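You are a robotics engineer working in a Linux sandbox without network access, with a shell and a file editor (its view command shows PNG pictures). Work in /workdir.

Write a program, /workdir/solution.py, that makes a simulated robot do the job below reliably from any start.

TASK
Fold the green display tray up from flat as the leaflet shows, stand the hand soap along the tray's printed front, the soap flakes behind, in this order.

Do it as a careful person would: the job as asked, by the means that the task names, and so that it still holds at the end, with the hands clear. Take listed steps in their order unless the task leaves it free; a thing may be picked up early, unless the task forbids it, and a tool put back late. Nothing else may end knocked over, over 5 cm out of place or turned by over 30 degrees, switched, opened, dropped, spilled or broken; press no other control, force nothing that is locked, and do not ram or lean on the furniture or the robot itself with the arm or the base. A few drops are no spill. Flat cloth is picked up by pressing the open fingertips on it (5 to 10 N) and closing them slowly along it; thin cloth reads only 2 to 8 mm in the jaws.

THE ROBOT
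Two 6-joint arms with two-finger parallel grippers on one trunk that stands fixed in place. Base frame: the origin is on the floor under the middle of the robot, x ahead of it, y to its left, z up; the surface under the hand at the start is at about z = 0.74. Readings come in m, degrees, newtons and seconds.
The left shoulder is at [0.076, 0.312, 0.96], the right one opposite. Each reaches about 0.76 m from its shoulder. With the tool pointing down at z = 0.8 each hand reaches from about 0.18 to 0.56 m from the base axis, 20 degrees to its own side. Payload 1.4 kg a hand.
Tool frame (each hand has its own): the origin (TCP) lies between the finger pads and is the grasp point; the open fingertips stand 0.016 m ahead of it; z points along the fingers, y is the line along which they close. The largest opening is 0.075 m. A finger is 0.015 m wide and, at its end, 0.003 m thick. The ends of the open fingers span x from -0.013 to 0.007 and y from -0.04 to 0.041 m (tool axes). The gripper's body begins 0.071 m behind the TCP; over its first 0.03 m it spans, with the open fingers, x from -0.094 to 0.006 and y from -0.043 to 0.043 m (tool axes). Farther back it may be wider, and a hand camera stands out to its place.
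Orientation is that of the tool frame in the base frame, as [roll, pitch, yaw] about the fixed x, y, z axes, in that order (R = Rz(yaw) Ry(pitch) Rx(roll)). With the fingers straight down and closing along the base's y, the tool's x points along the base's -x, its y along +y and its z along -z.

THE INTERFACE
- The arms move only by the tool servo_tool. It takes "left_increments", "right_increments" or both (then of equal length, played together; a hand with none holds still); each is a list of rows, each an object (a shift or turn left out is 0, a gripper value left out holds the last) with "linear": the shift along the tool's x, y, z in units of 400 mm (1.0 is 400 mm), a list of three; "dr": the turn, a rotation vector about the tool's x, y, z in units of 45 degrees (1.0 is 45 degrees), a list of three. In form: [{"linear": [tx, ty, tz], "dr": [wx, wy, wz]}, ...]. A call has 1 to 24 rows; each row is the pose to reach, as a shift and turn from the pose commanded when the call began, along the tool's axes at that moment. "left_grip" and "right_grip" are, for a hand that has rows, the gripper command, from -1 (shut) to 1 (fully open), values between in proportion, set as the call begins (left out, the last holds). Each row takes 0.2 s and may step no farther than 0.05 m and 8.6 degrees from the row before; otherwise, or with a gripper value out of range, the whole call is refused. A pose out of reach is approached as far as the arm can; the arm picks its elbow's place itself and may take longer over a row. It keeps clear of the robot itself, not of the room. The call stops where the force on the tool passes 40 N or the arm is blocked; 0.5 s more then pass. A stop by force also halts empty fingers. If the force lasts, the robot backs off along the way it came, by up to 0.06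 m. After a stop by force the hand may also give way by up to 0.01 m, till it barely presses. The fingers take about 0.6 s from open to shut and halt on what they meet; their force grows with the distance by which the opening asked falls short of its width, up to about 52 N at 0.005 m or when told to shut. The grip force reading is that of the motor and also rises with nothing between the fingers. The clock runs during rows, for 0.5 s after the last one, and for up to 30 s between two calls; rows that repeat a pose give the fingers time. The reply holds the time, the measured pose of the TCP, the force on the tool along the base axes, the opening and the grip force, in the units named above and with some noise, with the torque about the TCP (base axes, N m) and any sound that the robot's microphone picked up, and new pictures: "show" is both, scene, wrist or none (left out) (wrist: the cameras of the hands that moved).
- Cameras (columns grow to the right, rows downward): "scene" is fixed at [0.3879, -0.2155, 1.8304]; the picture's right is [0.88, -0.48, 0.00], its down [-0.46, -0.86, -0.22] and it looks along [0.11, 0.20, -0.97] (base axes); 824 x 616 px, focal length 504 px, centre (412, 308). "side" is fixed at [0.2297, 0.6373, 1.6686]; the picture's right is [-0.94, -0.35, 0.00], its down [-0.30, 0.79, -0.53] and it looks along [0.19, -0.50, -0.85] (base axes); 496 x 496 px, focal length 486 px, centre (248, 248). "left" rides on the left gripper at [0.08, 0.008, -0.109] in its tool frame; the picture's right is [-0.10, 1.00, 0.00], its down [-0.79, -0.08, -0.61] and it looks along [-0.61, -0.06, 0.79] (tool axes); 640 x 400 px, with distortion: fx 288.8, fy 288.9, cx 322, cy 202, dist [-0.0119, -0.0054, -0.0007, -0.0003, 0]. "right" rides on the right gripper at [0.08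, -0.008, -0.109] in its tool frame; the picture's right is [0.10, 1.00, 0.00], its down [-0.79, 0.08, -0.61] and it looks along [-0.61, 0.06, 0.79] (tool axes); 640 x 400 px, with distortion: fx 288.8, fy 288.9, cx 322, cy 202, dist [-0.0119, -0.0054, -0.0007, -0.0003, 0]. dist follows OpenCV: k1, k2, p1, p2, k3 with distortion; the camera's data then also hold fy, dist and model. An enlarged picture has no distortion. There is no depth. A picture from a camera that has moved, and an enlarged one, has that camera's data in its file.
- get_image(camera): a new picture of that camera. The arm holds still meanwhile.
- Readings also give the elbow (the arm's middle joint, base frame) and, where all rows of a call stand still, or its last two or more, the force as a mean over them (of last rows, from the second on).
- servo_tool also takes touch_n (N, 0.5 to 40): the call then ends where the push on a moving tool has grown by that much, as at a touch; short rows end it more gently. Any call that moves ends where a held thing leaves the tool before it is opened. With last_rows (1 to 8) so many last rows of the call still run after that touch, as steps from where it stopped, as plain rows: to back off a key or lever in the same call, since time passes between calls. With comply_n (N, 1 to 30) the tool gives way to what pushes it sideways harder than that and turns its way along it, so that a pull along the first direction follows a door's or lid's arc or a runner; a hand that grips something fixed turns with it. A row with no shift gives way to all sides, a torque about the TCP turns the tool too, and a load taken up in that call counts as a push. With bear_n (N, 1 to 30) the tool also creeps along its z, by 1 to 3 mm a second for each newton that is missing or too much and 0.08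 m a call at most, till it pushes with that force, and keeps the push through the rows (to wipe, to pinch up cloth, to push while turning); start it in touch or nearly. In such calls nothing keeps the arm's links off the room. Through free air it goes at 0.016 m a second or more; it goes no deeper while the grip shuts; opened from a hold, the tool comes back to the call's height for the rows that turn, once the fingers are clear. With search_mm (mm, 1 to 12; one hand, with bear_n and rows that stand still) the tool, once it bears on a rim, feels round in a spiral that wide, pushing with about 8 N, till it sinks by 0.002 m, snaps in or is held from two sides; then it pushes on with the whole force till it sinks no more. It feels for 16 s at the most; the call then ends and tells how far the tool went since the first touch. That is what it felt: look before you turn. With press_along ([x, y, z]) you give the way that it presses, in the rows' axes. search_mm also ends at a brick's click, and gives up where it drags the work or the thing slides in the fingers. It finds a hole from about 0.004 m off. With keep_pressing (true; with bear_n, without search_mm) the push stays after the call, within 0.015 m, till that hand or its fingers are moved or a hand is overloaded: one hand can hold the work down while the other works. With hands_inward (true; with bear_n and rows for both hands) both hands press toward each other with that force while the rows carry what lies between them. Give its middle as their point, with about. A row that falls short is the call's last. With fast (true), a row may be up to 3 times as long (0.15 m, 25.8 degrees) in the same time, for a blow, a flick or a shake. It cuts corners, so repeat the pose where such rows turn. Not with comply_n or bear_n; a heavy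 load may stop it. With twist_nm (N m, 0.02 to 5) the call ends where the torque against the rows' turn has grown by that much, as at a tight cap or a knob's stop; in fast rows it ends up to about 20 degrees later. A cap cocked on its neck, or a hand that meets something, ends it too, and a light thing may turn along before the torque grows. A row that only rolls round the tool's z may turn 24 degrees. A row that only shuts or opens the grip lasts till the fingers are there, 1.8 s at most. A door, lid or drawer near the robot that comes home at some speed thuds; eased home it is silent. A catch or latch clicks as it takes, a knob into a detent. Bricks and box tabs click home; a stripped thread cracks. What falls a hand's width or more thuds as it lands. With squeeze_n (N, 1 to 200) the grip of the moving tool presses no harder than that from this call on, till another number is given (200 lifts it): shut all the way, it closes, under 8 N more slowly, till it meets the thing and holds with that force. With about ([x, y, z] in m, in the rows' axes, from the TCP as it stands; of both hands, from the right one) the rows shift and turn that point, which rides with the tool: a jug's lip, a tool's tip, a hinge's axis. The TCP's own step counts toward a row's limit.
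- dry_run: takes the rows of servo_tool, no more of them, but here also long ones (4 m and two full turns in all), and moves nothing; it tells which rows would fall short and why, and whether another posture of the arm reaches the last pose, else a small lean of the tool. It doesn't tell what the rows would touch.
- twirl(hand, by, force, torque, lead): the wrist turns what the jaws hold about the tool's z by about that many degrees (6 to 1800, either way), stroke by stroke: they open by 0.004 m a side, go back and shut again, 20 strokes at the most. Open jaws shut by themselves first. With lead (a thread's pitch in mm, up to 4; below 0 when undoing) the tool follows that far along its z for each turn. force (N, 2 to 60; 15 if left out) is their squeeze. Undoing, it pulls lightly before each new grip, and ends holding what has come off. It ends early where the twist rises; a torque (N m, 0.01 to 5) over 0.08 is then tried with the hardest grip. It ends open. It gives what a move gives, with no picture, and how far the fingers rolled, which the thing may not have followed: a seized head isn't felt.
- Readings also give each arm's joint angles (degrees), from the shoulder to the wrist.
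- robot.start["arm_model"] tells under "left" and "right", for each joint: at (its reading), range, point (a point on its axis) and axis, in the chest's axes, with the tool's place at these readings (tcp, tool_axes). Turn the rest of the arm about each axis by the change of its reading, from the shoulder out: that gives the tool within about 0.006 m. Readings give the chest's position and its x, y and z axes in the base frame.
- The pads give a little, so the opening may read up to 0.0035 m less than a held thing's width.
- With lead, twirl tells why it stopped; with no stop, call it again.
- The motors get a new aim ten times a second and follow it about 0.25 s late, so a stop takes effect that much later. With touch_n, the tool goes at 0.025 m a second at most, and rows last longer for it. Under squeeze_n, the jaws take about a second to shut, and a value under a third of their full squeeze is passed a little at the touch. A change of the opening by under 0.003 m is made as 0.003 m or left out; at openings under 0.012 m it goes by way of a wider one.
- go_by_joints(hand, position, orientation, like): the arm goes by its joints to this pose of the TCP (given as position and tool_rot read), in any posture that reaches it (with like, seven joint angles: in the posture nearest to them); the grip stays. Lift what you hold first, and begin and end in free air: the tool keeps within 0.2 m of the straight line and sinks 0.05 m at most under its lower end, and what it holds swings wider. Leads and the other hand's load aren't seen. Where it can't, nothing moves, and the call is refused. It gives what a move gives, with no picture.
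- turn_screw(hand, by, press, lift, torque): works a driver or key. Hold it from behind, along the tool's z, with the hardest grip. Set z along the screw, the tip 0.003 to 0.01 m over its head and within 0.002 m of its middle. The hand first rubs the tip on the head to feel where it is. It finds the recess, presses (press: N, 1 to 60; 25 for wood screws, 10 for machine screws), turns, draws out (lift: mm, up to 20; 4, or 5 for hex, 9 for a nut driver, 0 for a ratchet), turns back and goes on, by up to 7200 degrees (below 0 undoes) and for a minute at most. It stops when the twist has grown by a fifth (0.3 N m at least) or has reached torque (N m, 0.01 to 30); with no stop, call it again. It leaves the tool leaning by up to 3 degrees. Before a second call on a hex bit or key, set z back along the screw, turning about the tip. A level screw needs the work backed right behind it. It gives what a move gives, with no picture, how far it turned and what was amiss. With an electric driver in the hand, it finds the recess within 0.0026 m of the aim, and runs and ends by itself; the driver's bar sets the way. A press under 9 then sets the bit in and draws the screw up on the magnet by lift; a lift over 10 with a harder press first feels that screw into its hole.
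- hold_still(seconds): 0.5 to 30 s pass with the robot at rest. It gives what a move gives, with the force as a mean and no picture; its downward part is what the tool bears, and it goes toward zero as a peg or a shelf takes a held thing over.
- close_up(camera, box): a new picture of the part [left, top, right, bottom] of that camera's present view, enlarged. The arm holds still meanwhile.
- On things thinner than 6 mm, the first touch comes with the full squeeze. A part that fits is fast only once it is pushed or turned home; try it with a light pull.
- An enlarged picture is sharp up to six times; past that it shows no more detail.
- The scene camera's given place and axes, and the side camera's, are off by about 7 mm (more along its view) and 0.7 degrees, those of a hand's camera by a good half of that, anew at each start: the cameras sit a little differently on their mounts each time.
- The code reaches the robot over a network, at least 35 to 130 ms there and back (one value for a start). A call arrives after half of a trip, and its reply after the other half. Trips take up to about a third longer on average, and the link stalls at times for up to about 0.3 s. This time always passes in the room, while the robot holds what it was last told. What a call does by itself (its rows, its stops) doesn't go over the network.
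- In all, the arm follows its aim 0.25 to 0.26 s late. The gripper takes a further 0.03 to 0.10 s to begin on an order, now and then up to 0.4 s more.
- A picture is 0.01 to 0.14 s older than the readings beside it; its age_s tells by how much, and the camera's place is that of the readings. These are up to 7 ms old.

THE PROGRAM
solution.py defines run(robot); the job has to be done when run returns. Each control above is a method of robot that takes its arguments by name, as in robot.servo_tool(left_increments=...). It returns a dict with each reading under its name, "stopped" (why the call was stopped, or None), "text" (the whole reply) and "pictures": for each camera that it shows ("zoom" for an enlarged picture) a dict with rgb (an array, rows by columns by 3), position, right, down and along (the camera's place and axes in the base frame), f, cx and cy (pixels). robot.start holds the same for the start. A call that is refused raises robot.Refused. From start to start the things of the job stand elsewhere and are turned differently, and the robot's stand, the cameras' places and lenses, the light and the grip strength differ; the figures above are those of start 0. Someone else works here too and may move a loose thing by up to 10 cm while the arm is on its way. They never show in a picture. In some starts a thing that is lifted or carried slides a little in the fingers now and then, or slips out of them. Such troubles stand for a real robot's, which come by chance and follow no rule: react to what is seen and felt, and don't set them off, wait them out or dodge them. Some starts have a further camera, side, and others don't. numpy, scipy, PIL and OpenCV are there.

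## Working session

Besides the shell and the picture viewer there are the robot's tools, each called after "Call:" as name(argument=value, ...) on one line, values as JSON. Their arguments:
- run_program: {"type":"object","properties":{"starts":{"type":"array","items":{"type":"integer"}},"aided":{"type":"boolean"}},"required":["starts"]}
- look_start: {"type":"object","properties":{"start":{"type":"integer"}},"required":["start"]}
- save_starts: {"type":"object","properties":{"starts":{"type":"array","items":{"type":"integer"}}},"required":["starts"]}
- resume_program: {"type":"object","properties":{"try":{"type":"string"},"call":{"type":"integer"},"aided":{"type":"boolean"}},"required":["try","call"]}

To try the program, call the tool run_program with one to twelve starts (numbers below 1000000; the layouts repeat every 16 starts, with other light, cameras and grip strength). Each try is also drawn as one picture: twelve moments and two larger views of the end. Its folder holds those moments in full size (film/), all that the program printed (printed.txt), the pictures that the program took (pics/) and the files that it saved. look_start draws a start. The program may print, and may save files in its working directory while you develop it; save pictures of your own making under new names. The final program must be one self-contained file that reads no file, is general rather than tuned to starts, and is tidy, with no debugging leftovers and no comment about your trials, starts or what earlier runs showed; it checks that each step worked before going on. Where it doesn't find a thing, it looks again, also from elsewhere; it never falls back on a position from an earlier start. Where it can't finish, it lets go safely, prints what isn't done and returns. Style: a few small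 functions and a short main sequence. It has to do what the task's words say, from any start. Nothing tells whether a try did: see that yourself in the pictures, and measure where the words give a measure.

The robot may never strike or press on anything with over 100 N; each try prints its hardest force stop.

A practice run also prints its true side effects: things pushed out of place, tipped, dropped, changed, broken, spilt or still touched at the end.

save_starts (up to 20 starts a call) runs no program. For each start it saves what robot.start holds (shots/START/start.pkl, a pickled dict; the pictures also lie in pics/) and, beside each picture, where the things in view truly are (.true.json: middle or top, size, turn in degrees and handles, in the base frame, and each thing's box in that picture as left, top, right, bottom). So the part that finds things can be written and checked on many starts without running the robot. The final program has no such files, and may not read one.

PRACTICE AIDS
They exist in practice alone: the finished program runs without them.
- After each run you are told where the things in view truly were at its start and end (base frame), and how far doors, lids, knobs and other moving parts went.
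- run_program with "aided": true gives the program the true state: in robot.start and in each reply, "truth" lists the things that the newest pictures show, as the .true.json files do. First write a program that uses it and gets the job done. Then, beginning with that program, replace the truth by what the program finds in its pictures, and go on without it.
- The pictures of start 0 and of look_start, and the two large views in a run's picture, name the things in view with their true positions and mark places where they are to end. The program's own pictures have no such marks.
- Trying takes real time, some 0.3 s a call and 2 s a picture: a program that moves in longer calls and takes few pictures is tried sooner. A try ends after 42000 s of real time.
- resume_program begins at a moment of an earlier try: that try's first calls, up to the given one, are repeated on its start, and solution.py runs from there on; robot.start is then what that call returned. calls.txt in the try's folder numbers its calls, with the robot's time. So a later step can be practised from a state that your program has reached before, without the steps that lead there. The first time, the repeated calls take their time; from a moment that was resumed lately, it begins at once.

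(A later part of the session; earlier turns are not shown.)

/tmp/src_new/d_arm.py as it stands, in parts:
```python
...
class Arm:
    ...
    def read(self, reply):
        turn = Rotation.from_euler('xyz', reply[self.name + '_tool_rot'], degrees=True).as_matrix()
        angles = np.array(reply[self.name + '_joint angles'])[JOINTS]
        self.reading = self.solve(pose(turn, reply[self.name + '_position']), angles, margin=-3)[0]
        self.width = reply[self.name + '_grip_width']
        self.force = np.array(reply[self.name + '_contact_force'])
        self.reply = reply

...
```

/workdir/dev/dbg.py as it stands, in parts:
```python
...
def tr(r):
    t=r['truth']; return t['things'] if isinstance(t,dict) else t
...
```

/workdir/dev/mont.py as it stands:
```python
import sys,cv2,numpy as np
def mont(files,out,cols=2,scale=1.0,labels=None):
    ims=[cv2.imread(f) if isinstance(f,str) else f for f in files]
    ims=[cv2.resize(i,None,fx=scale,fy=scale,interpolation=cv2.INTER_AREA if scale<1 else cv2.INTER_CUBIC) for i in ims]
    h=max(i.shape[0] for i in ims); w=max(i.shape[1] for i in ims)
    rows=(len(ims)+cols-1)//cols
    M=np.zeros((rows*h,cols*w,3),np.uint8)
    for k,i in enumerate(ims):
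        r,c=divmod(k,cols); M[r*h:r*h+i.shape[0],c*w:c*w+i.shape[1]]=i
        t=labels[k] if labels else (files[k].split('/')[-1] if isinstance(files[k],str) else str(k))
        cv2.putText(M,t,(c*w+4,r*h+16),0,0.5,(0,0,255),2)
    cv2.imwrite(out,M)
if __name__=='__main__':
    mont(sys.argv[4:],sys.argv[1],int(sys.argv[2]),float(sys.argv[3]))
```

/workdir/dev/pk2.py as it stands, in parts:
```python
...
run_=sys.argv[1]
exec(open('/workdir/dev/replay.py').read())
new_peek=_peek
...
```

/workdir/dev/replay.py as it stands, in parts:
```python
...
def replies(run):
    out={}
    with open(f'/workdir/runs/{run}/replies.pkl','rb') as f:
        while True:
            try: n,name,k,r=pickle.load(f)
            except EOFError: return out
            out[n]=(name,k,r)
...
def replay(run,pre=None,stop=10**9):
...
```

```bash
cd /workdir && grep -l "'pressed'" runs/05*/solution.py; for r in 053 054 055 056; do echo == $r; grep -v "^$" runs/${r}_start9/printed.txt | sed 's/BW=[0-9]* FW=[0-9]* LBE=[0-9]* LFE=[0-9]*//' | cut -c1-190 | head -24; done; python3 dev/mont.py v/a.png 2 1 runs/064_start9/film/03*.png runs/064_start9/film/04*.png runs/064_start9/c425.png runs/064_start9/c426.png; ls runs/064_start9/c42*
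```

```text
runs/051_start9/solution.py
runs/052_start9/solution.py
runs/053_start9/solution.py
runs/054_start9/solution.py
runs/057_start9/solution.py
runs/058_start9/solution.py
runs/059_start9/solution.py
== 053
stop right stopped in row 3 (right hand): the held thing left the tool; the commanded pose is now the measured one []
CHECKPOINT near 362
  near [ -9. -93.  18.] [  -9. -107.   18.] w 14.1 F[ 5.  4. -2.]  [0.382, -0.003] -92.0  RBE=89 RFE=89 RIW=98 ROW=89 RWT=74
time_s: 627.9
left_position: [0.3614, 0.0107, 0.7563]
left_tool_rot: [-156.1, 0.8, 177.7]
left_contact_force: [-0.3, 0.0, 1.0]
left_mean force: [-0.34, 0.32, 0.84]
left_torque: [-0.01, 0.07, -0.06]
left_grip_width: 0.0
left_gripper_force: 37.6
left_joint angles: [32.9, 44.7, 0.0, 100.5, 21.5, 70.0, 32.8]
left_elbow: [0.2331, 0.188, 1.1479]
right_position: [0.3653, -0.1045, 0.7769]
right_tool_rot: [176.5, -0.7, 178.1]
right_contact_force: [5.4, 4.5, -1.5]
right_mean force: [5.02, 4.3, -0.82]
right_torque: [0.0, 0.05, -0.06]
right_grip_width: 0.0141
right_gripper_force: 5.7
right_joint angles: [27.6, 39.9, 0.0, 99.3, 39.7, 86.6, 29.6]
right_elbow: [0.228, -0.2122, 1.163]
right joints allow a turn about the tool's z of: [90.0, -150.0]
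chest position: [0.0002, 0.0, 0.96]
== 054
  pinched [ -9. -97.  18.] [  -9. -106.   17.] w 9.0 F[ 6.  3. -0.]  [0.383, -0.003] -92.0  RBE=90 RFE=90 RIW=110 ROW=90 RWT=70
  16 [-12. -97.  17.] [ -12. -114.   17.] w 16.3 F[ 1.  2. -0.]  [0.383, -0.007] -92.0  RBE=89 RFE=89 RIW=101 ROW=89 RWT=68
  30 [-12. -86.  18.] [ -12. -117.   17.] w 30.4 F[ 3.  2. -1.]  [0.383, -0.01] -92.0  RBE=89 RFE=89 RIW=89 ROW=88 RWT=66
  free [-13. -88.  83.] [ -13. -118.   83.] w 30.1 F[-1. -1. -2.]  [0.382, -0.01] -93.0  RBE=86 RFE=88 RIW=65 ROW=52 RWT=47
[[-0.0523 -0.9986  0.      0.3767]
 [-0.9986  0.0523  0.     -0.1119]
 [ 0.      0.     -1.      0.813 ]
 [ 0.      0.      0.      1.    ]]
{'stopped': None, 'time_s': 663.2}
  F10 [-30. -99.  55.] [  30. -100.   55.] w 60.2 F[ 1.  1. 13.]  [0.382, -0.01] -93.0  RBE=86 RFE=90 RIW=71 ROW=51 RWT=48
{'stopped': None, 'time_s': 664.6}
  F16 [-30. -97.  53.] [ 30. -98.  53.] w 60.2 F[ 0.  2. 19.]  [0.382, -0.01] -93.0  RBE=92 RFE=95 RIW=76 ROW=55 RWT=44
{'stopped': None, 'time_s': 666.1}
  F22 [-31. -94.  51.] [ 29. -95.  51.] w 60.2 F[-4.  2. 25.]  [0.382, -0.01] -93.0  RBE=96 RFE=100 RIW=76 ROW=58 RWT=44
{'stopped': None, 'time_s': 667.5}
  F28 [-34. -96.  45.] [ 26. -97.  45.] w 60.2 F[-2.  2. 29.]  [0.382, -0.01] -93.0  RBE=97 RFE=101 RIW=77 ROW=58 RWT=44
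{'stopped': None, 'time_s': 668.9}
  F33 [-34. -96.  45.] [ 26. -97.  44.] w 60.2 F[-2.  2. 35.]  [0.382, -0.01] -93.0  RBE=97 RFE=101 RIW=77 ROW=58 RWT=44
  free [ -32. -100.  108.] [  29. -101.  108.] w 60.2 F[ 0.  1. -2.]  [0.382, -0.01] -93.0  RBE=86 RFE=88 RIW=65 ROW=52 RWT=44
CHECKPOINT locked 412
== 055
  level [ -7. -70.  55.] [  -7. -114.   47.] w 44.8 F[5. 2. 1.]  [0.38, -0.007] -92.0  RBE=92 RFE=92 RIW=36 ROW=91 RWT=66
  low [-16. -83.  12.] [ -16. -108.   12.] w 25.9 F[-2.  2.  5.]  [0.38, -0.007] -92.0  RBE=89 RFE=89 RIW=76 ROW=89 RWT=86
  set [-16. -83.  12.] [ -16. -108.   12.] w 25.9 F[-2.  2.  5.]  [0.38, -0.007] -92.0  RBE=89 RFE=89 RIW=76 ROW=89 RWT=86
stop right stopped in row 3 (right hand): the held thing left the tool; the commanded pose is now the measured one []
  quick [-13. -96.  16.] [ -13. -107.   16.] w 10.6 F[-2.  0.  1.]  [0.38, -0.007] -92.0  RBE=90 RFE=90 RIW=106 ROW=90 RWT=70
  pinched [-13. -98.  16.] [ -13. -106.   16.] w 8.6 F[-1. -1. -0.]  [0.38, -0.007] -92.0  RBE=90 RFE=90 RIW=110 ROW=90 RWT=70
  slid [-11. -99.  16.] [ -11. -107.   16.] w 8.6 F[-1. -5.  6.]  [0.377, 0.08] -92.0 tilt 1  RBE=90 RFE=90 RIW=110 ROW=90 RWT=70
CHECKPOINT pinched 385
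IK 0.002545923266158406 [ 41.  72.  25.  87.  76. -50.]
  touch [  40. -101.   59.] [  40. -101.   59.] w 0.0 F[-3.  2.  5.]  [0.376, 0.08] -92.0  RBE=90 RFE=90 RIW=110 ROW=90 RWT=70
  F8 [  41. -100.   57.] [  41. -100.   57.] w 0.0 F[ 1.  0. 15.]  [0.376, 0.08] -92.0  RBE=90 RFE=90 RIW=110 ROW=90 RWT=70
  F14 [  41. -101.   56.] [  41. -101.   56.] w 0.0 F[-6.  3. 20.]  [0.376, 0.08] -92.0  RBE=90 RFE=90 RIW=110 ROW=90 RWT=71
  F20 [  40. -100.   54.] [  40. -100.   54.] w 0.0 F[-0. -0. 25.]  [0.376, 0.08] -92.0  RBE=90 RFE=90 RIW=109 ROW=90 RWT=71
stop left None ['w 1 (row 1: the arm would meet the other arm; short by 0.024 m and 2.0 degrees)']
  F26 [  40. -100.   54.] [  40. -100.   54.] w 0.0 F[-1. -1. 26.]  [0.376, 0.08] -92.0  RBE=90 RFE=90 RIW=109 ROW=90 RWT=71
stop left None ['w 1 (row 1: the arm would meet the other arm; short by 0.021 m and 1.0 degrees)']
  F32 [  40. -100.   54.] [  40. -100.   54.] w 0.0 F[-1. -0. 26.]  [0.376, 0.08] -92.0  RBE=90 RFE=90 RIW=109 ROW=90 RWT=71
stop right None ["ow 3 (row 3: the arm would meet the robot's body; short by 0.019 m and 0.0 degrees)"]
  free [-39. -78.  46.] [ -39. -108.   45.] w 29.8 F[ 3.  3. -3.]  [0.352, 0.076] -91.0 tilt 6  RBE=89 RFE=89 RIW=90 ROW=88 RWT=67
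CHECKPOINT locked 422
== 056
  slid [-18. -97.  15.] [ -18. -105.   15.] w 8.6 F[-3. -5.  7.]  [0.377, 0.114] -92.0 tilt 1  RBE=90 RFE=90 RIW=110 ROW=90 RWT=70
  loose [-19. -94.  12.] [ -19. -107.   12.] w 12.8 F[-0. -4.  3.]  [0.376, 0.112] -92.0  RBE=90 RFE=90 RIW=105 ROW=90 RWT=71
IK 0.00614337509017032 [ 37.  69.  31.  87.  74. -55.]
  F10 [  51. -102.   57.] [  51. -102.   57.] w 0.0 F[-6.  5. 12.]  [0.376, 0.112] -92.0  RBE=90 RFE=90 RIW=105 ROW=90 RWT=71
  F20 [  51. -102.   55.] [  51. -102.   55.] w 0.0 F[-3.  2. 26.]  [0.376, 0.112] -92.0  RBE=90 RFE=90 RIW=105 ROW=90 RWT=71
stop left None ['w 1 (row 1: the arm would meet the other arm; short by 0.016 m and 1.0 degrees)']
  F28 [  51. -102.   55.] [  51. -102.   55.] w 0.0 F[-3.  2. 24.]  [0.376, 0.112] -92.0  RBE=90 RFE=90 RIW=105 ROW=90 RWT=71
stop left None ['w 1 (row 1: the arm would meet the other arm; short by 0.022 m and 1.0 degrees)']
  F34 [  51. -102.   55.] [  51. -102.   55.] w 0.0 F[-2.  2. 24.]  [0.376, 0.112] -92.0  RBE=90 RFE=90 RIW=105 ROW=90 RWT=71
  w [-21. -92.   9.] [ -21. -108.    9.] w 16.0 F[-1. -2.  2.]  [0.376, 0.112] -92.0  RBE=90 RFE=90 RIW=105 ROW=90 RWT=71
  w [-22. -91.   8.] [ -21. -111.    8.] w 19.8 F[-1. -4.  3.]  [0.376, 0.112] -92.0  RBE=90 RFE=90 RIW=106 ROW=90 RWT=70
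  w [-22. -94.   7.] [ -22. -107.    8.] w 12.8 F[-2. -4.  3.] ['heard: click, click'] [0.376, 0.112] -92.0  RBE=90 RFE=90 RIW=96 ROW=90 RWT=83
  w [-22. -95.   8.] [ -22. -104.    8.] w 8.6 F[-2. -4.  3.]  [0.376, 0.112] -92.0  RBE=90 RFE=90 RIW=86 ROW=90 RWT=94
086
right_gripper_force: 50.3
right_joint angles: [54.8, 36.6, 0.0, 113.6, 7.2, 117.9, 50.2]
right_elbow: [0.1618, -0.1551, 1.1721]
right joints allow a turn about the tool's z of: [60.0, 0.0]
chest position: [-0.0001, 0.0, 0.96]
chest axes: [[1.0, 0.0, 0.0003], [0.0, 1.0, 0.0], [-0.0003, 0.0, 1.0]]
['stopped', 'text', 'time_s', 'left_position', 'left_tool_rot', 'left_contact_force', 'left_mean force', 'left_torque', 'left_grip_width', 'left_gripper_force', 'left_joint angles', 'left_el
Traceback (most recent call last):
runs/064_start9/c426.png
runs/064_start9/c427.png
runs/064_start9/c428.png[ WARN:0@0.019] global loadsave.cpp:275 findDecoder imread_('runs/064_start9/c425.png'): can't open/read file: check file path/integrity
Traceback (most recent call last):
  File "/workdir/dev/mont.py", line 14, in <module>
    mont(sys.argv[4:],sys.argv[1],int(sys.argv[2]),float(sys.argv[3]))
    ~~~~^^^^^^^^^^^^^^^^^^^^^^^^^^^^^^^^^^^^^^^^^^^^^^^^^^^^^^^^^^^^^^
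  File "/workdir/dev/mont.py", line 4, in mont
    ims=[cv2.resize(i,None,fx=scale,fy=scale,interpolation=cv2.INTER_AREA if scale<1 else cv2.INTER_CUBIC) for i in ims]
         ~~~~~~~~~~^^^^^^^^^^^^^^^^^^^^^^^^^^^^^^^^^^^^^^^^^^^^^^^^^^^^^^^^^^^^^^^^^^^^^^^^^^^^^^^^^^^^^^^
cv2.error: OpenCV(4.12.0) /io/opencv/modules/imgproc/src/resize.cpp:4208: error: (-215:Assertion failed) !ssize.empty() in function 'resize'
```

```bash
cd /workdir && for r in 057 058 059; do echo == $r; grep -v "^$" runs/${r}_start9/printed.txt | sed 's/BW=[0-9]* FW=[0-9]* LBE=[0-9]* LFE=[0-9]*//' | cut -c1-190 | head -24; done; python3 dev/mont.py v/a.png 2 1 runs/064_start9/film/03*.png runs/064_start9/film/04*.png runs/064_start9/c426.png runs/064_start9/c427.png
```

```text
== 057
stop right stopped in row 4 (right hand): the arm was blocked (hand on something outside); the commanded pose is now the measured one []
  under [ -18. -235.   24.] [ -18. -235.   24.] w 0.0 F[ 0. -0. -0.]  [0.38, -0.006] -92.0  RBE=86 RFE=88 RIW=16
  lifted [ -19. -150.   72.] [ -19. -150.   72.] w 0.0 F[ 4. -2. -3.]  [0.38, -0.007] -92.0  RBE=86 RFE=88 RIW=16
  up [ -23. -108.   76.] [ -23. -108.   76.] w 0.0 F[ 0. -2.  4.]  [0.38, -0.007] -92.0  RBE=86 RFE=88 RIW=16
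  over [-25. -95.  61.] [-25. -95.  61.] w 0.0 F[-0. -2.  3.]  [0.38, -0.007] -92.0  RBE=86 RFE=88 RIW=16
  level [-23. -90.  45.] [-23. -90.  45.] w 0.0 F[ 1. -3.  4.]  [0.38, -0.007] -92.0  RBE=86 RFE=90 RIW=16
  F12 [-19. -91.  38.] [-19. -91.  38.] w 0.0 F[ 0. -1. 11.]  [0.379, -0.007] -92.0  RBE=86 RFE=89 RIW=16
  F18 [-18. -91.  37.] [-18. -91.  37.] w 0.0 F[ 2. -3. 16.]  [0.379, -0.007] -92.0  RBE=86 RFE=89 RIW=16
CHECKPOINT pressed 354
  above [ 38. -81. 178.] [ 38. -81. 178.] w 0.0 F[-6.  4. -1.]  [0.379, -0.007] -92.0  RBE=86 RFE=89 RIW=16
  down [  41. -113.  127.] [  41. -113.  127.] w 0.0 F[-5.  5.  1.]  [0.379, -0.007] -92.0  RBE=86 RFE=89 RIW=16
  near [  47. -135.  139.] [  47. -135.  139.] w 0.0 F[-5.  6.  2.]  [0.379, -0.007] -92.0  RBE=86 RFE=89 RIW=16
  P6 [  43. -148.  148.] [  43. -148.  148.] w 0.0 F[-5.  6.  1.]  [0.379, -0.007] -92.0  RBE=86 RFE=89 RIW=16
  P9 [  39. -159.  158.] [  39. -159.  158.] w 0.0 F[-4.  5.  1.]  [0.379, -0.007] -92.0  RBE=86 RFE=89 RIW=16
  P12 [  36. -172.  173.] [  36. -172.  173.] w 0.0 F[-6.  4.  1.]  [0.379, -0.007] -92.0  RBE=86 RFE=89 RIW=16
  F25 [-18. -91.  35.] [-18. -91.  35.] w 0.0 F[ 1. -2. 22.]  [0.379, -0.007] -92.0  RBE=86 RFE=89 RIW=16
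  free [ -15. -105.   97.] [ -15. -105.   97.] w 0.0 F[ 0.  2. -3.]  [0.377, -0.007] -92.0  RBE=86 RFE=88 RIW=16
 [0.377, -0.007] -92.0 FW=83 LBE=89 LFE=85 RBE=86 RFE=88 RIW=16
CHECKPOINT locked 391
== 058
  under [ -20. -216.    4.] [ -20. -216.    4.] w 0.0 F[ 3. -6. -4.]  [0.38, -0.006] -92.0  RBE=86 RFE=88 RIW=19
  lifted [ -19. -154.   68.] [ -19. -154.   68.] w 0.0 F[ 5. -5. -3.]  [0.38, -0.006] -92.0  RBE=86 RFE=88 RIW=29 ROW=47 RWT=9
  up [ -21. -110.   77.] [ -21. -110.   77.] w 0.0 F[ 0. -2.  4.]  [0.38, -0.006] -92.0  RBE=88 RFE=88 RIW=25 ROW=81 RWT=6
  over [-24. -98.  71.] [-24. -98.  71.] w 0.0 F[ 0. -4.  5.]  [0.38, -0.006] -92.0  RBE=93 RFE=92 RIW=28 ROW=91 RWT=10
  level [-23. -88.  59.] [-23. -88.  59.] w 0.0 F[ 1. -3.  8.]  [0.38, -0.006] -92.0  RBE=100 RFE=98 RIW=37 ROW=91 RWT=42
  F12 [-23. -87.  51.] [-23. -87.  51.] w 0.0 F[-1.  0. 13.]  [0.38, -0.006] -92.0  RBE=90 RFE=91 RIW=26 ROW=90 RWT=71
  F18 [-22. -88.  48.] [-22. -88.  48.] w 0.0 F[ 1.  0. 18.]  [0.38, -0.006] -92.0  RBE=90 RFE=91 RIW=24 ROW=90 RWT=78
CHECKPOINT pressed 353
  above [ 15. -71.  83.] [ 15. -71.  83.] w 0.0 F[-5.  6.  1.]  [0.38, -0.006] -92.0  RBE=90 RFE=91 RIW=19 ROW=90 RWT=85
  down [ 12. -82.  27.] [ 12. -82.  27.] w 0.0 F[-6.  8.  3.]  [0.38, -0.006] -92.0  RFE=91 RIW=53 ROW=90 RWT=92
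  near [ 13. -93.  23.] [ 13. -93.  23.] w 0.0 F[-7. 12.  5.]  [0.38, -0.007] -92.0  RFE=90 RIW=66 ROW=90 RWT=94
  P6 [ 13. -93.  23.] [ 13. -93.  23.] w 0.0 F[-6. 16.  7.]  [0.38, -0.007] -92.0  RFE=90 RIW=64 ROW=89 RWT=96
  P9 [ 13. -95.  24.] [ 13. -95.  24.] w 0.0 F[-8. 18.  5.]  [0.381, -0.008] -92.0  RFE=89 RIW=63 ROW=89 RWT=97
  P12 [ 12. -96.  24.] [ 12. -96.  24.] w 0.0 F[-4. 19.  4.]  [0.381, -0.009] -92.0  RFE=89 RIW=63 ROW=89 RWT=97
  F25 [-23. -87.  45.] [-23. -87.  45.] w 0.0 F[-0. -2. 25.]  [0.381, -0.009] -92.0  RFE=89 RIW=62 ROW=89 RWT=98
  free [ -19. -103.   94.] [ -19. -103.   94.] w 0.0 F[-1.  1. -2.]  [0.381, -0.005] -92.0  RBE=86 RFE=88 RIW=35 ROW=51 RWT=57
 [0.381, -0.005] -92.0 LBE=89 LFE=85 RBE=86 RFE=88 RIW=35 ROW=51 RWT=57
CHECKPOINT locked 390
== 059
  pressed [ 25. -90.  48.] [ 25. -90.  48.] w 0.0 F[-3.  1. 17.]  [0.38, -0.006] -92.0  RBE=89 RFE=89 RIW=24 ROW=86 RWT=82
CHECKPOINT pressed 331
  above [-20. -73.  82.] [ -20. -119.   82.] w 45.4 F[-2.  6.  2.]  [0.38, -0.006] -92.0  RBE=89 RFE=89 RIW=21 ROW=86 RWT=85
  down [-22. -68.  13.] [ -22. -113.   12.] w 45.4 F[-0.  1.  4.]  [0.38, -0.006] -92.0  RFE=89 RIW=49 ROW=88 RWT=91
stop left stopped in row 3 (left hand): the held thing left the tool; the commanded pose is now the measured one []
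  28 [-23. -82.  10.] [ -23. -111.   10.] w 28.8 F[-1.  0.  1.]  [0.381, -0.004] -93.0  RFE=89 RIW=67 ROW=89 RWT=92
  18 [-23. -93.  10.] [ -23. -112.   10.] w 19.8 F[-4.  7.  6.]  [0.382, -0.003] -93.0  RFE=89 RIW=89 ROW=89 RWT=79
  15 [-23. -96.  10.] [ -23. -112.   10.] w 16.3 F[-4.  7.  4.]  [0.382, -0.003] -94.0  RFE=89 RIW=98 ROW=89 RWT=74
stop left stopped in row 4 (left hand): the held thing left the tool; the commanded pose is now the measured one []
  12 [ -21. -103.   11.] [ -21. -114.   11.] w 11.5 F[ 0. -0.  1.] ['heard: click, click'] [0.381, -0.004] -94.0  RFE=90 RIW=96 ROW=90 RWT=83
  0 [ -19. -104.   11.] [ -19. -113.   11.] w 8.6 F[-1.  1.  1.]  [0.38, -0.004] -93.0  RFE=90 RIW=96 ROW=90 RWT=84
  free [  33. -107.   92.] [  33. -107.   92.] w 0.0 F[-0.  2. -2.]  [0.381, -0.004] -93.0  RFE=90 RIW=96 ROW=90 RWT=84
  free [-20. -90.  77.] [ -19. -119.   77.] w 29.4 F[-0.  1. -4.]  [0.381, -0.004] -93.0  RFE=90 RIW=95 ROW=90 RWT=84
 [0.381, -0.004] -93.0  RFE=90 RIW=95 ROW=90 RWT=84
CHECKPOINT locked 378
```

View /workdir/v/a.png

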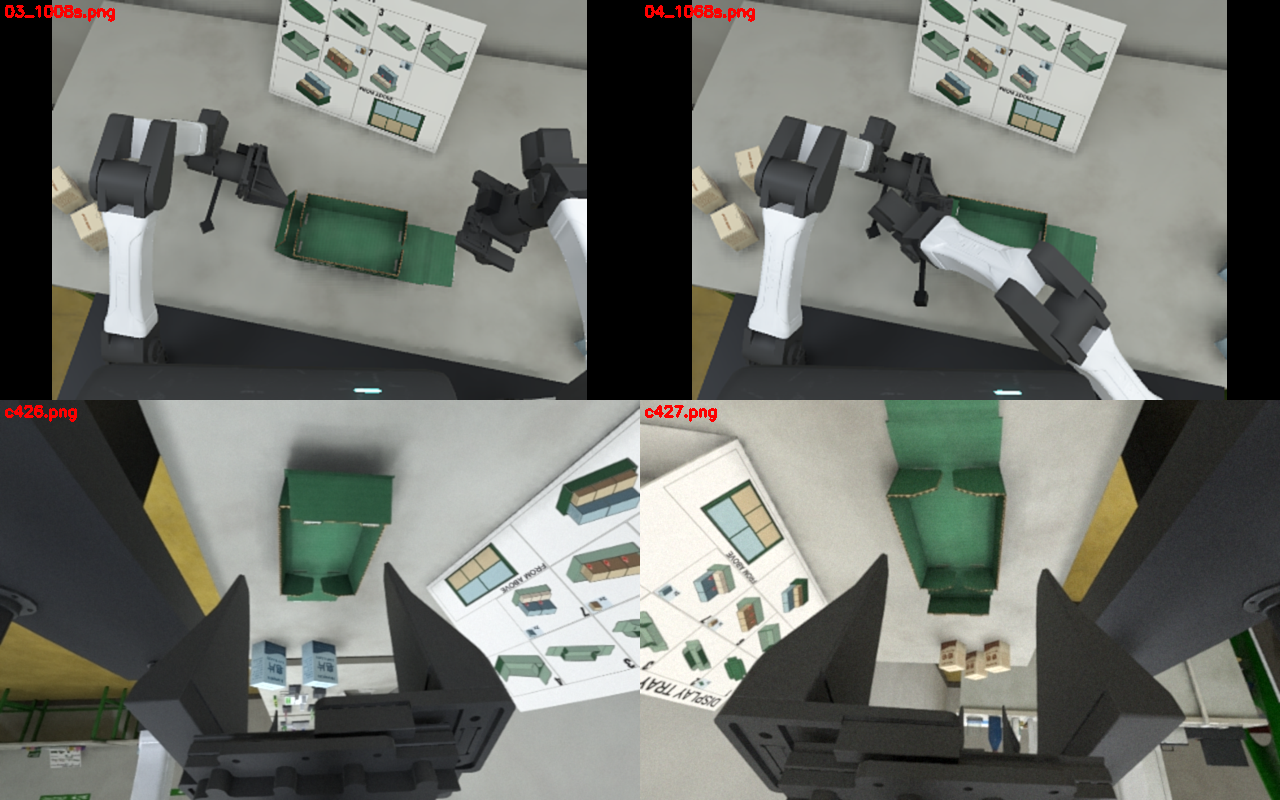

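```bash
cd /workdir && for d in runs/060_* runs/06[1-4]_*; do echo $d $(stat -c '%w' $d | cut -c12-19) $(stat -c '%y' $d/film.png | cut -c12-19) $(wc -l < $d/calls.txt); done; head -3 runs/064_start9/calls.txt; tail -2 runs/064_start9/calls.txt; python3 - <<'EOF'
exec(open('/workdir/dev/replay.py').read())
R=replies('064_start9')
for n in (426,427,428):
    t=R[n][2]['truth']; print(n,type(t),[ (x['name'][19:] or x['name'][:5],x.get('now')) for x in tr(R[n][2])])
n=418; print([ (x['name'][19:] or x['name'][:5],x.get('now')) for x in tr(R[n][2])])
EOF
```

```text
runs/060_start1 16:44:16 00:00:00 58
runs/060_start10 16:44:15 00:00:00 57
runs/060_start12 16:44:31 00:00:00 57
runs/060_start13 16:44:16 00:00:00 54
runs/060_start3 16:44:33 00:00:00 59
runs/060_start5 16:44:29 00:00:00 51
runs/060_start6 16:44:33 00:00:00 57
runs/060_start7 16:44:15 00:00:00 57
runs/061_start9 17:18:36 00:00:00 338
runs/062_start9 17:41:17 00:00:00 649
runs/063_start9 18:14:55 00:00:00 334
runs/064_start9 18:32:03 00:00:00 726
1 0.8 s go_by_joints
2 1.6 s go_by_joints
3 7.0 s servo_tool
725 1680.0 s get_image
726 1681.0 s get_image
426 <class 'list'> [('green', None), ('hand ', None), ('hand ', None), ('hand ', None), ('soap ', None), ('soap ', None), ('left inner wall', 27.9), ('left wall top', 41.4), ('left front ear', 86.9), ('right front ear', 86.8), ('left outer wall', 45.5), ('right inner wall', -0.0), ('right wall top', 0.0), ('right back ear', 87.0), ('left back ear', 87.6), ('right outer wall', 0.1)]
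427 <class 'list'> [('green', None), ('hand ', None), ('hand ', None), ('hand ', None), ('soap ', None), ('soap ', None), ('left inner wall', 27.9), ('left wall top', 41.4), ('left front ear', 86.9), ('right front ear', 86.8), ('left outer wall', 45.5), ('right inner wall', -0.0), ('right wall top', 0.0), ('right back ear', 87.0), ('left back ear', 87.6), ('right outer wall', 0.1)]
428 <class 'list'> [('green', None), ('hand ', None), ('hand ', None), ('hand ', None), ('soap ', None), ('soap ', None), ('left inner wall', 27.9), ('left wall top', 41.4), ('left front ear', 86.9), ('right front ear', 86.8), ('left outer wall', 45.5), ('right inner wall', -0.0), ('right wall top', 0.0), ('right back ear', 87.0), ('left back ear', 87.6), ('right outer wall', 0.1)]
[('green', None), ('hand ', None), ('hand ', None), ('hand ', None), ('soap ', None), ('soap ', None), ('left wall top', 74.5), ('left back ear', 88.5), ('left inner wall', 36.3), ('left outer wall', 84.7), ('front wall', 81.7), ('left front ear', 88.5), ('right front ear', 86.9), ('back wall', 81.6), ('right back ear', 87.1), ('right outer wall', 0.1)]
```

```bash
cd /workdir && ls && wc -l src/* dev/*.py && cat mk.sh && cat dev/dbg.py
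```

```text
dev
mk.sh
pics
runs
shots
solution.py
src
start0
v
   100 src/a_geom.py
    74 src/b_blank.py
   182 src/c_vision.py
   235 src/d_arm.py
   115 src/e_tray.py
   315 src/f_look.py
   217 src/g_boxes.py
   296 src/h_fold.py
    85 src/i_main.py
    22 dev/an1.py
    24 dev/an10.py
    11 dev/an11.py
    31 dev/an12.py
    13 dev/an13.py
    13 dev/an14.py
    14 dev/an15.py
    18 dev/an2.py
    24 dev/an3.py
    16 dev/an4.py
    21 dev/an5.py
    14 dev/an6.py
    22 dev/an7.py
    26 dev/an8.py
    17 dev/an9.py
    17 dev/cover.py
    94 dev/dbg.py
    24 dev/e1.py
    35 dev/e2.py
    30 dev/e3.py
    19 dev/e4.py
    34 dev/e5.py
    47 dev/e6.py
   181 dev/f_fold_old.py
    26 dev/g_boxes_old.py
    26 dev/geo.py
    13 dev/lay.py
   134 dev/lib0.py
   152 dev/lib1.py
   178 dev/lib2.py
    23 dev/mock.py
    41 dev/mock2.py
    14 dev/mont.py
    44 dev/off.py
    11 dev/pk.py
    17 dev/pk2.py
    42 dev/replay.py
    11 dev/rp.py
    60 dev/sim2.py
     5 dev/sub.py
    28 dev/t1.py
    20 dev/t2.py
    56 dev/t3.py
    13 dev/tips.py
    28 dev/top.py
    24 dev/top2.py
    11 dev/x1.py
    14 dev/x10.py
    12 dev/x11.py
     8 dev/x12.py
    14 dev/x13.py
    15 dev/x14.py
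    19 dev/x15.py
    34 dev/x16.py
     9 dev/x17.py
    22 dev/x18.py
    16 dev/x19.py
    18 dev/x2.py
    16 dev/x20.py
    25 dev/x21.py
    25 dev/x22.py
    25 dev/x23.py
    31 dev/x24.py
    22 dev/x3.py
    15 dev/x4.py
    25 dev/x5.py
    15 dev/x6.py
    14 dev/x7.py
    22 dev/x8.py
    13 dev/x9.py
  3792 total
#!/bin/bash
cd /workdir; cat src/*.py dev/dbg.py > solution.py; for l in "$@"; do if [ -f "$l" ]; then cat "$l"; else echo "$l"; fi >> solution.py; done; python3 -c "exec(open('solution.py').read())"


np.set_printoptions(precision=4, suppress=True, linewidth=200)
import pickle,os,time
HANDS=('left','right'); SIDE={'left':1,'right':-1}
def note(*a): print(*a)
def ints(v): return ','.join('%d'%round(x) for x in v)
def tr(r):
    t=r['truth']; return t['things'] if isinstance(t,dict) else t
def true_place(t):
    x=[x for x in t if x['name']=='green display tray'][0]
    return [*x['centre'][:2],(x['yaw']+180)%180-90]
def true_boxes(t):
    return [Box(k,pose(rot(Z,x['yaw']),x['centre'])) for x in t if x['name'].endswith('box') for k in ['soap' if 'hand' in x['name'] else 'flakes']]
def box_error(b,B):
    t=min([c for c in B if c.kind==b.kind] or [b],key=lambda c:apart(c.T,b.T)[0])
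    return np.r_[(b.T-t.T)[:3,3]*1000,wrap(yaw_of(b.T)-yaw_of(t.T),180)].round(1)
def record(n,name,k,r):
    if not RECORD: return
    if isinstance(r,dict):
        r=dict(r); P=r['pictures']={c:dict(p) for c,p in r.get('pictures',{}).items()}
        for c,p in P.items(): cv2.imwrite('c%03d.png'%n,np.asarray(p.pop('rgb'),np.uint8)[...,::-1])
    with open('replies.pkl','ab') as f: pickle.dump((n,name,k,r),f)
RECORD=True
class Counted:
    def __init__(s,robot,n=0): s.__dict__.update(r=robot,n=n,start=robot.start,Refused=robot.Refused,truth={},last=None)
    def __getattr__(s,name):
        f=getattr(s.r,name)
        def call(**k):
            s.n+=1
            try: r=f(**k)
            except s.Refused as e: record(s.n,name,k,str(e)); raise
            record(s.n,name,k,r)
            if name=='get_image' and r.get('truth'):
                s.last=tr(r)
                for x in s.last:
                    if not x['name'].endswith('box'): s.truth[x['name']]=x
            return r
        return call
def flapname(n,front):
    w=n.split()[3:]; s={'front':front,'back':-front}; e={'left':-front,'right':front}
    if w[0] in s: return ('wall',s[w[0]])
    if w[-1]=='ear': return ('ear',s[w[1]],e[w[0]])
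    return ({'outer':'outer','wall':'top','inner':'inner'}[w[1]],e[w[0]])
def short(f): return f[0][0].upper()+''.join('+' if k>0 else '-' for k in f[1:])
def true_tray(world):
    t=world.robot.truth; x=t.get('green display tray')
    if not x: return None
    y=x['yaw']+90; ref=world.tray.place[2]; T=Tray([*x['centre'][:2],ref+wrap(y-ref,180)]); T.front=-1 if abs(wrap(y-ref))<90 else 1
    for x in t.values():
        if 'now' in x: T.angles[FLAPS.index(flapname(x['name'],T.front))]=x['now']
    return T
def state(world):
    t,T=world.tray,true_tray(world); s='%.3f,%.3f,%.0f'%tuple(t.place)
    if T: s+=' err %.0f,%.0f,%.1f'%tuple((t.place-T.place)*(1000,1000,1))
    for f in FLAPS:
        if abs(t[f])>=3 or T and abs(T[f])>=3: s+=' %s%.0f'%(short(f),t[f])+('/%.0f'%T[f] if T else '')
    return s
def save(world,tag):
    if not RECORD: return
    st=dict(n=world.robot.n,world={k:v for k,v in world.__dict__.items() if k!='robot'})
    robots=[a.__dict__.pop('robot') for a in world.arms.values()]; rep=[a.__dict__.pop('reply',None) for a in world.arms.values()]
    pickle.dump(st,open(tag+'.pkl','wb'))
    for a,r,q in zip(world.arms.values(),robots,rep): a.robot,a.reply=r,q
class Un(pickle.Unpickler):
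    def find_class(s,m,n): return globals()[n] if n in('Arm','Tray','Box') else super().find_class(m,n)
def restore(robot,path):
    st=Un(open('/workdir/runs/'+path+'.pkl','rb')).load(); w=World.__new__(World); w.__dict__.update(st['world']); w.robot=Counted(robot,st['n'])
    for a in w.arms.values(): a.robot=w.robot
    return w
import sys,types
_m=sys.modules['solmod']=types.ModuleType('solmod')
for _c in (Arm,Tray,Box): _c.__module__='solmod'; setattr(_m,_c.__name__,_c)
_survey,_peek,_fit,_run,_explore,_steer=survey,peek,fit,run,explore,steer
T0=time.time()
def survey(world):
    save(world,'pre%d'%world.robot.n); n=world.robot.n
    _survey(world); B=true_boxes(world.robot.last or [])
    print('[%d] %ds'%(n,time.time()-T0),state(world),*[b.kind[0]+str(box_error(b,B)) for b in world.boxes if B and b.holder])
def explore(world):
    _explore(world); print('edge %.3f'%world.edge,*[b.kind[0]+str(b.T[:2,3].round(2)) for b in world.boxes]); world.robot.n
def fit(*a):
    global SHARE
    SHARE=_fit(*a); return SHARE
def peek(world,arm,*things):
    n=world.robot.n+1; p0=world.tray.place.copy(); b0=[t.shift.copy() for t in things if t.kind!='tray']
    try: return _peek(world,arm,*things)
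    finally:
        d=(apply(arm.T,TIP*Z)-apply(arm.chain(arm.reading+arm.usual_offset)[0],TIP*Z))*1000
        print('  pk',n,arm.name[0],'%.2f'%SHARE,'tip',ints(d),*(['T',ints((world.tray.place-p0)*(1000,1000,1))] if world.tray in things else []),*[t.kind[0]+' '+ints((t.shift-b)*np.repeat([1000,1],3)) for t,b in zip([t for t in things if t.kind!='tray'],b0)])
RESUME=None
def run(robot):
    if RESUME: return work(restore(robot,RESUME))
    RECORD and pickle.dump(robot.start,open('start.pkl','wb')); _run(Counted(robot))
```

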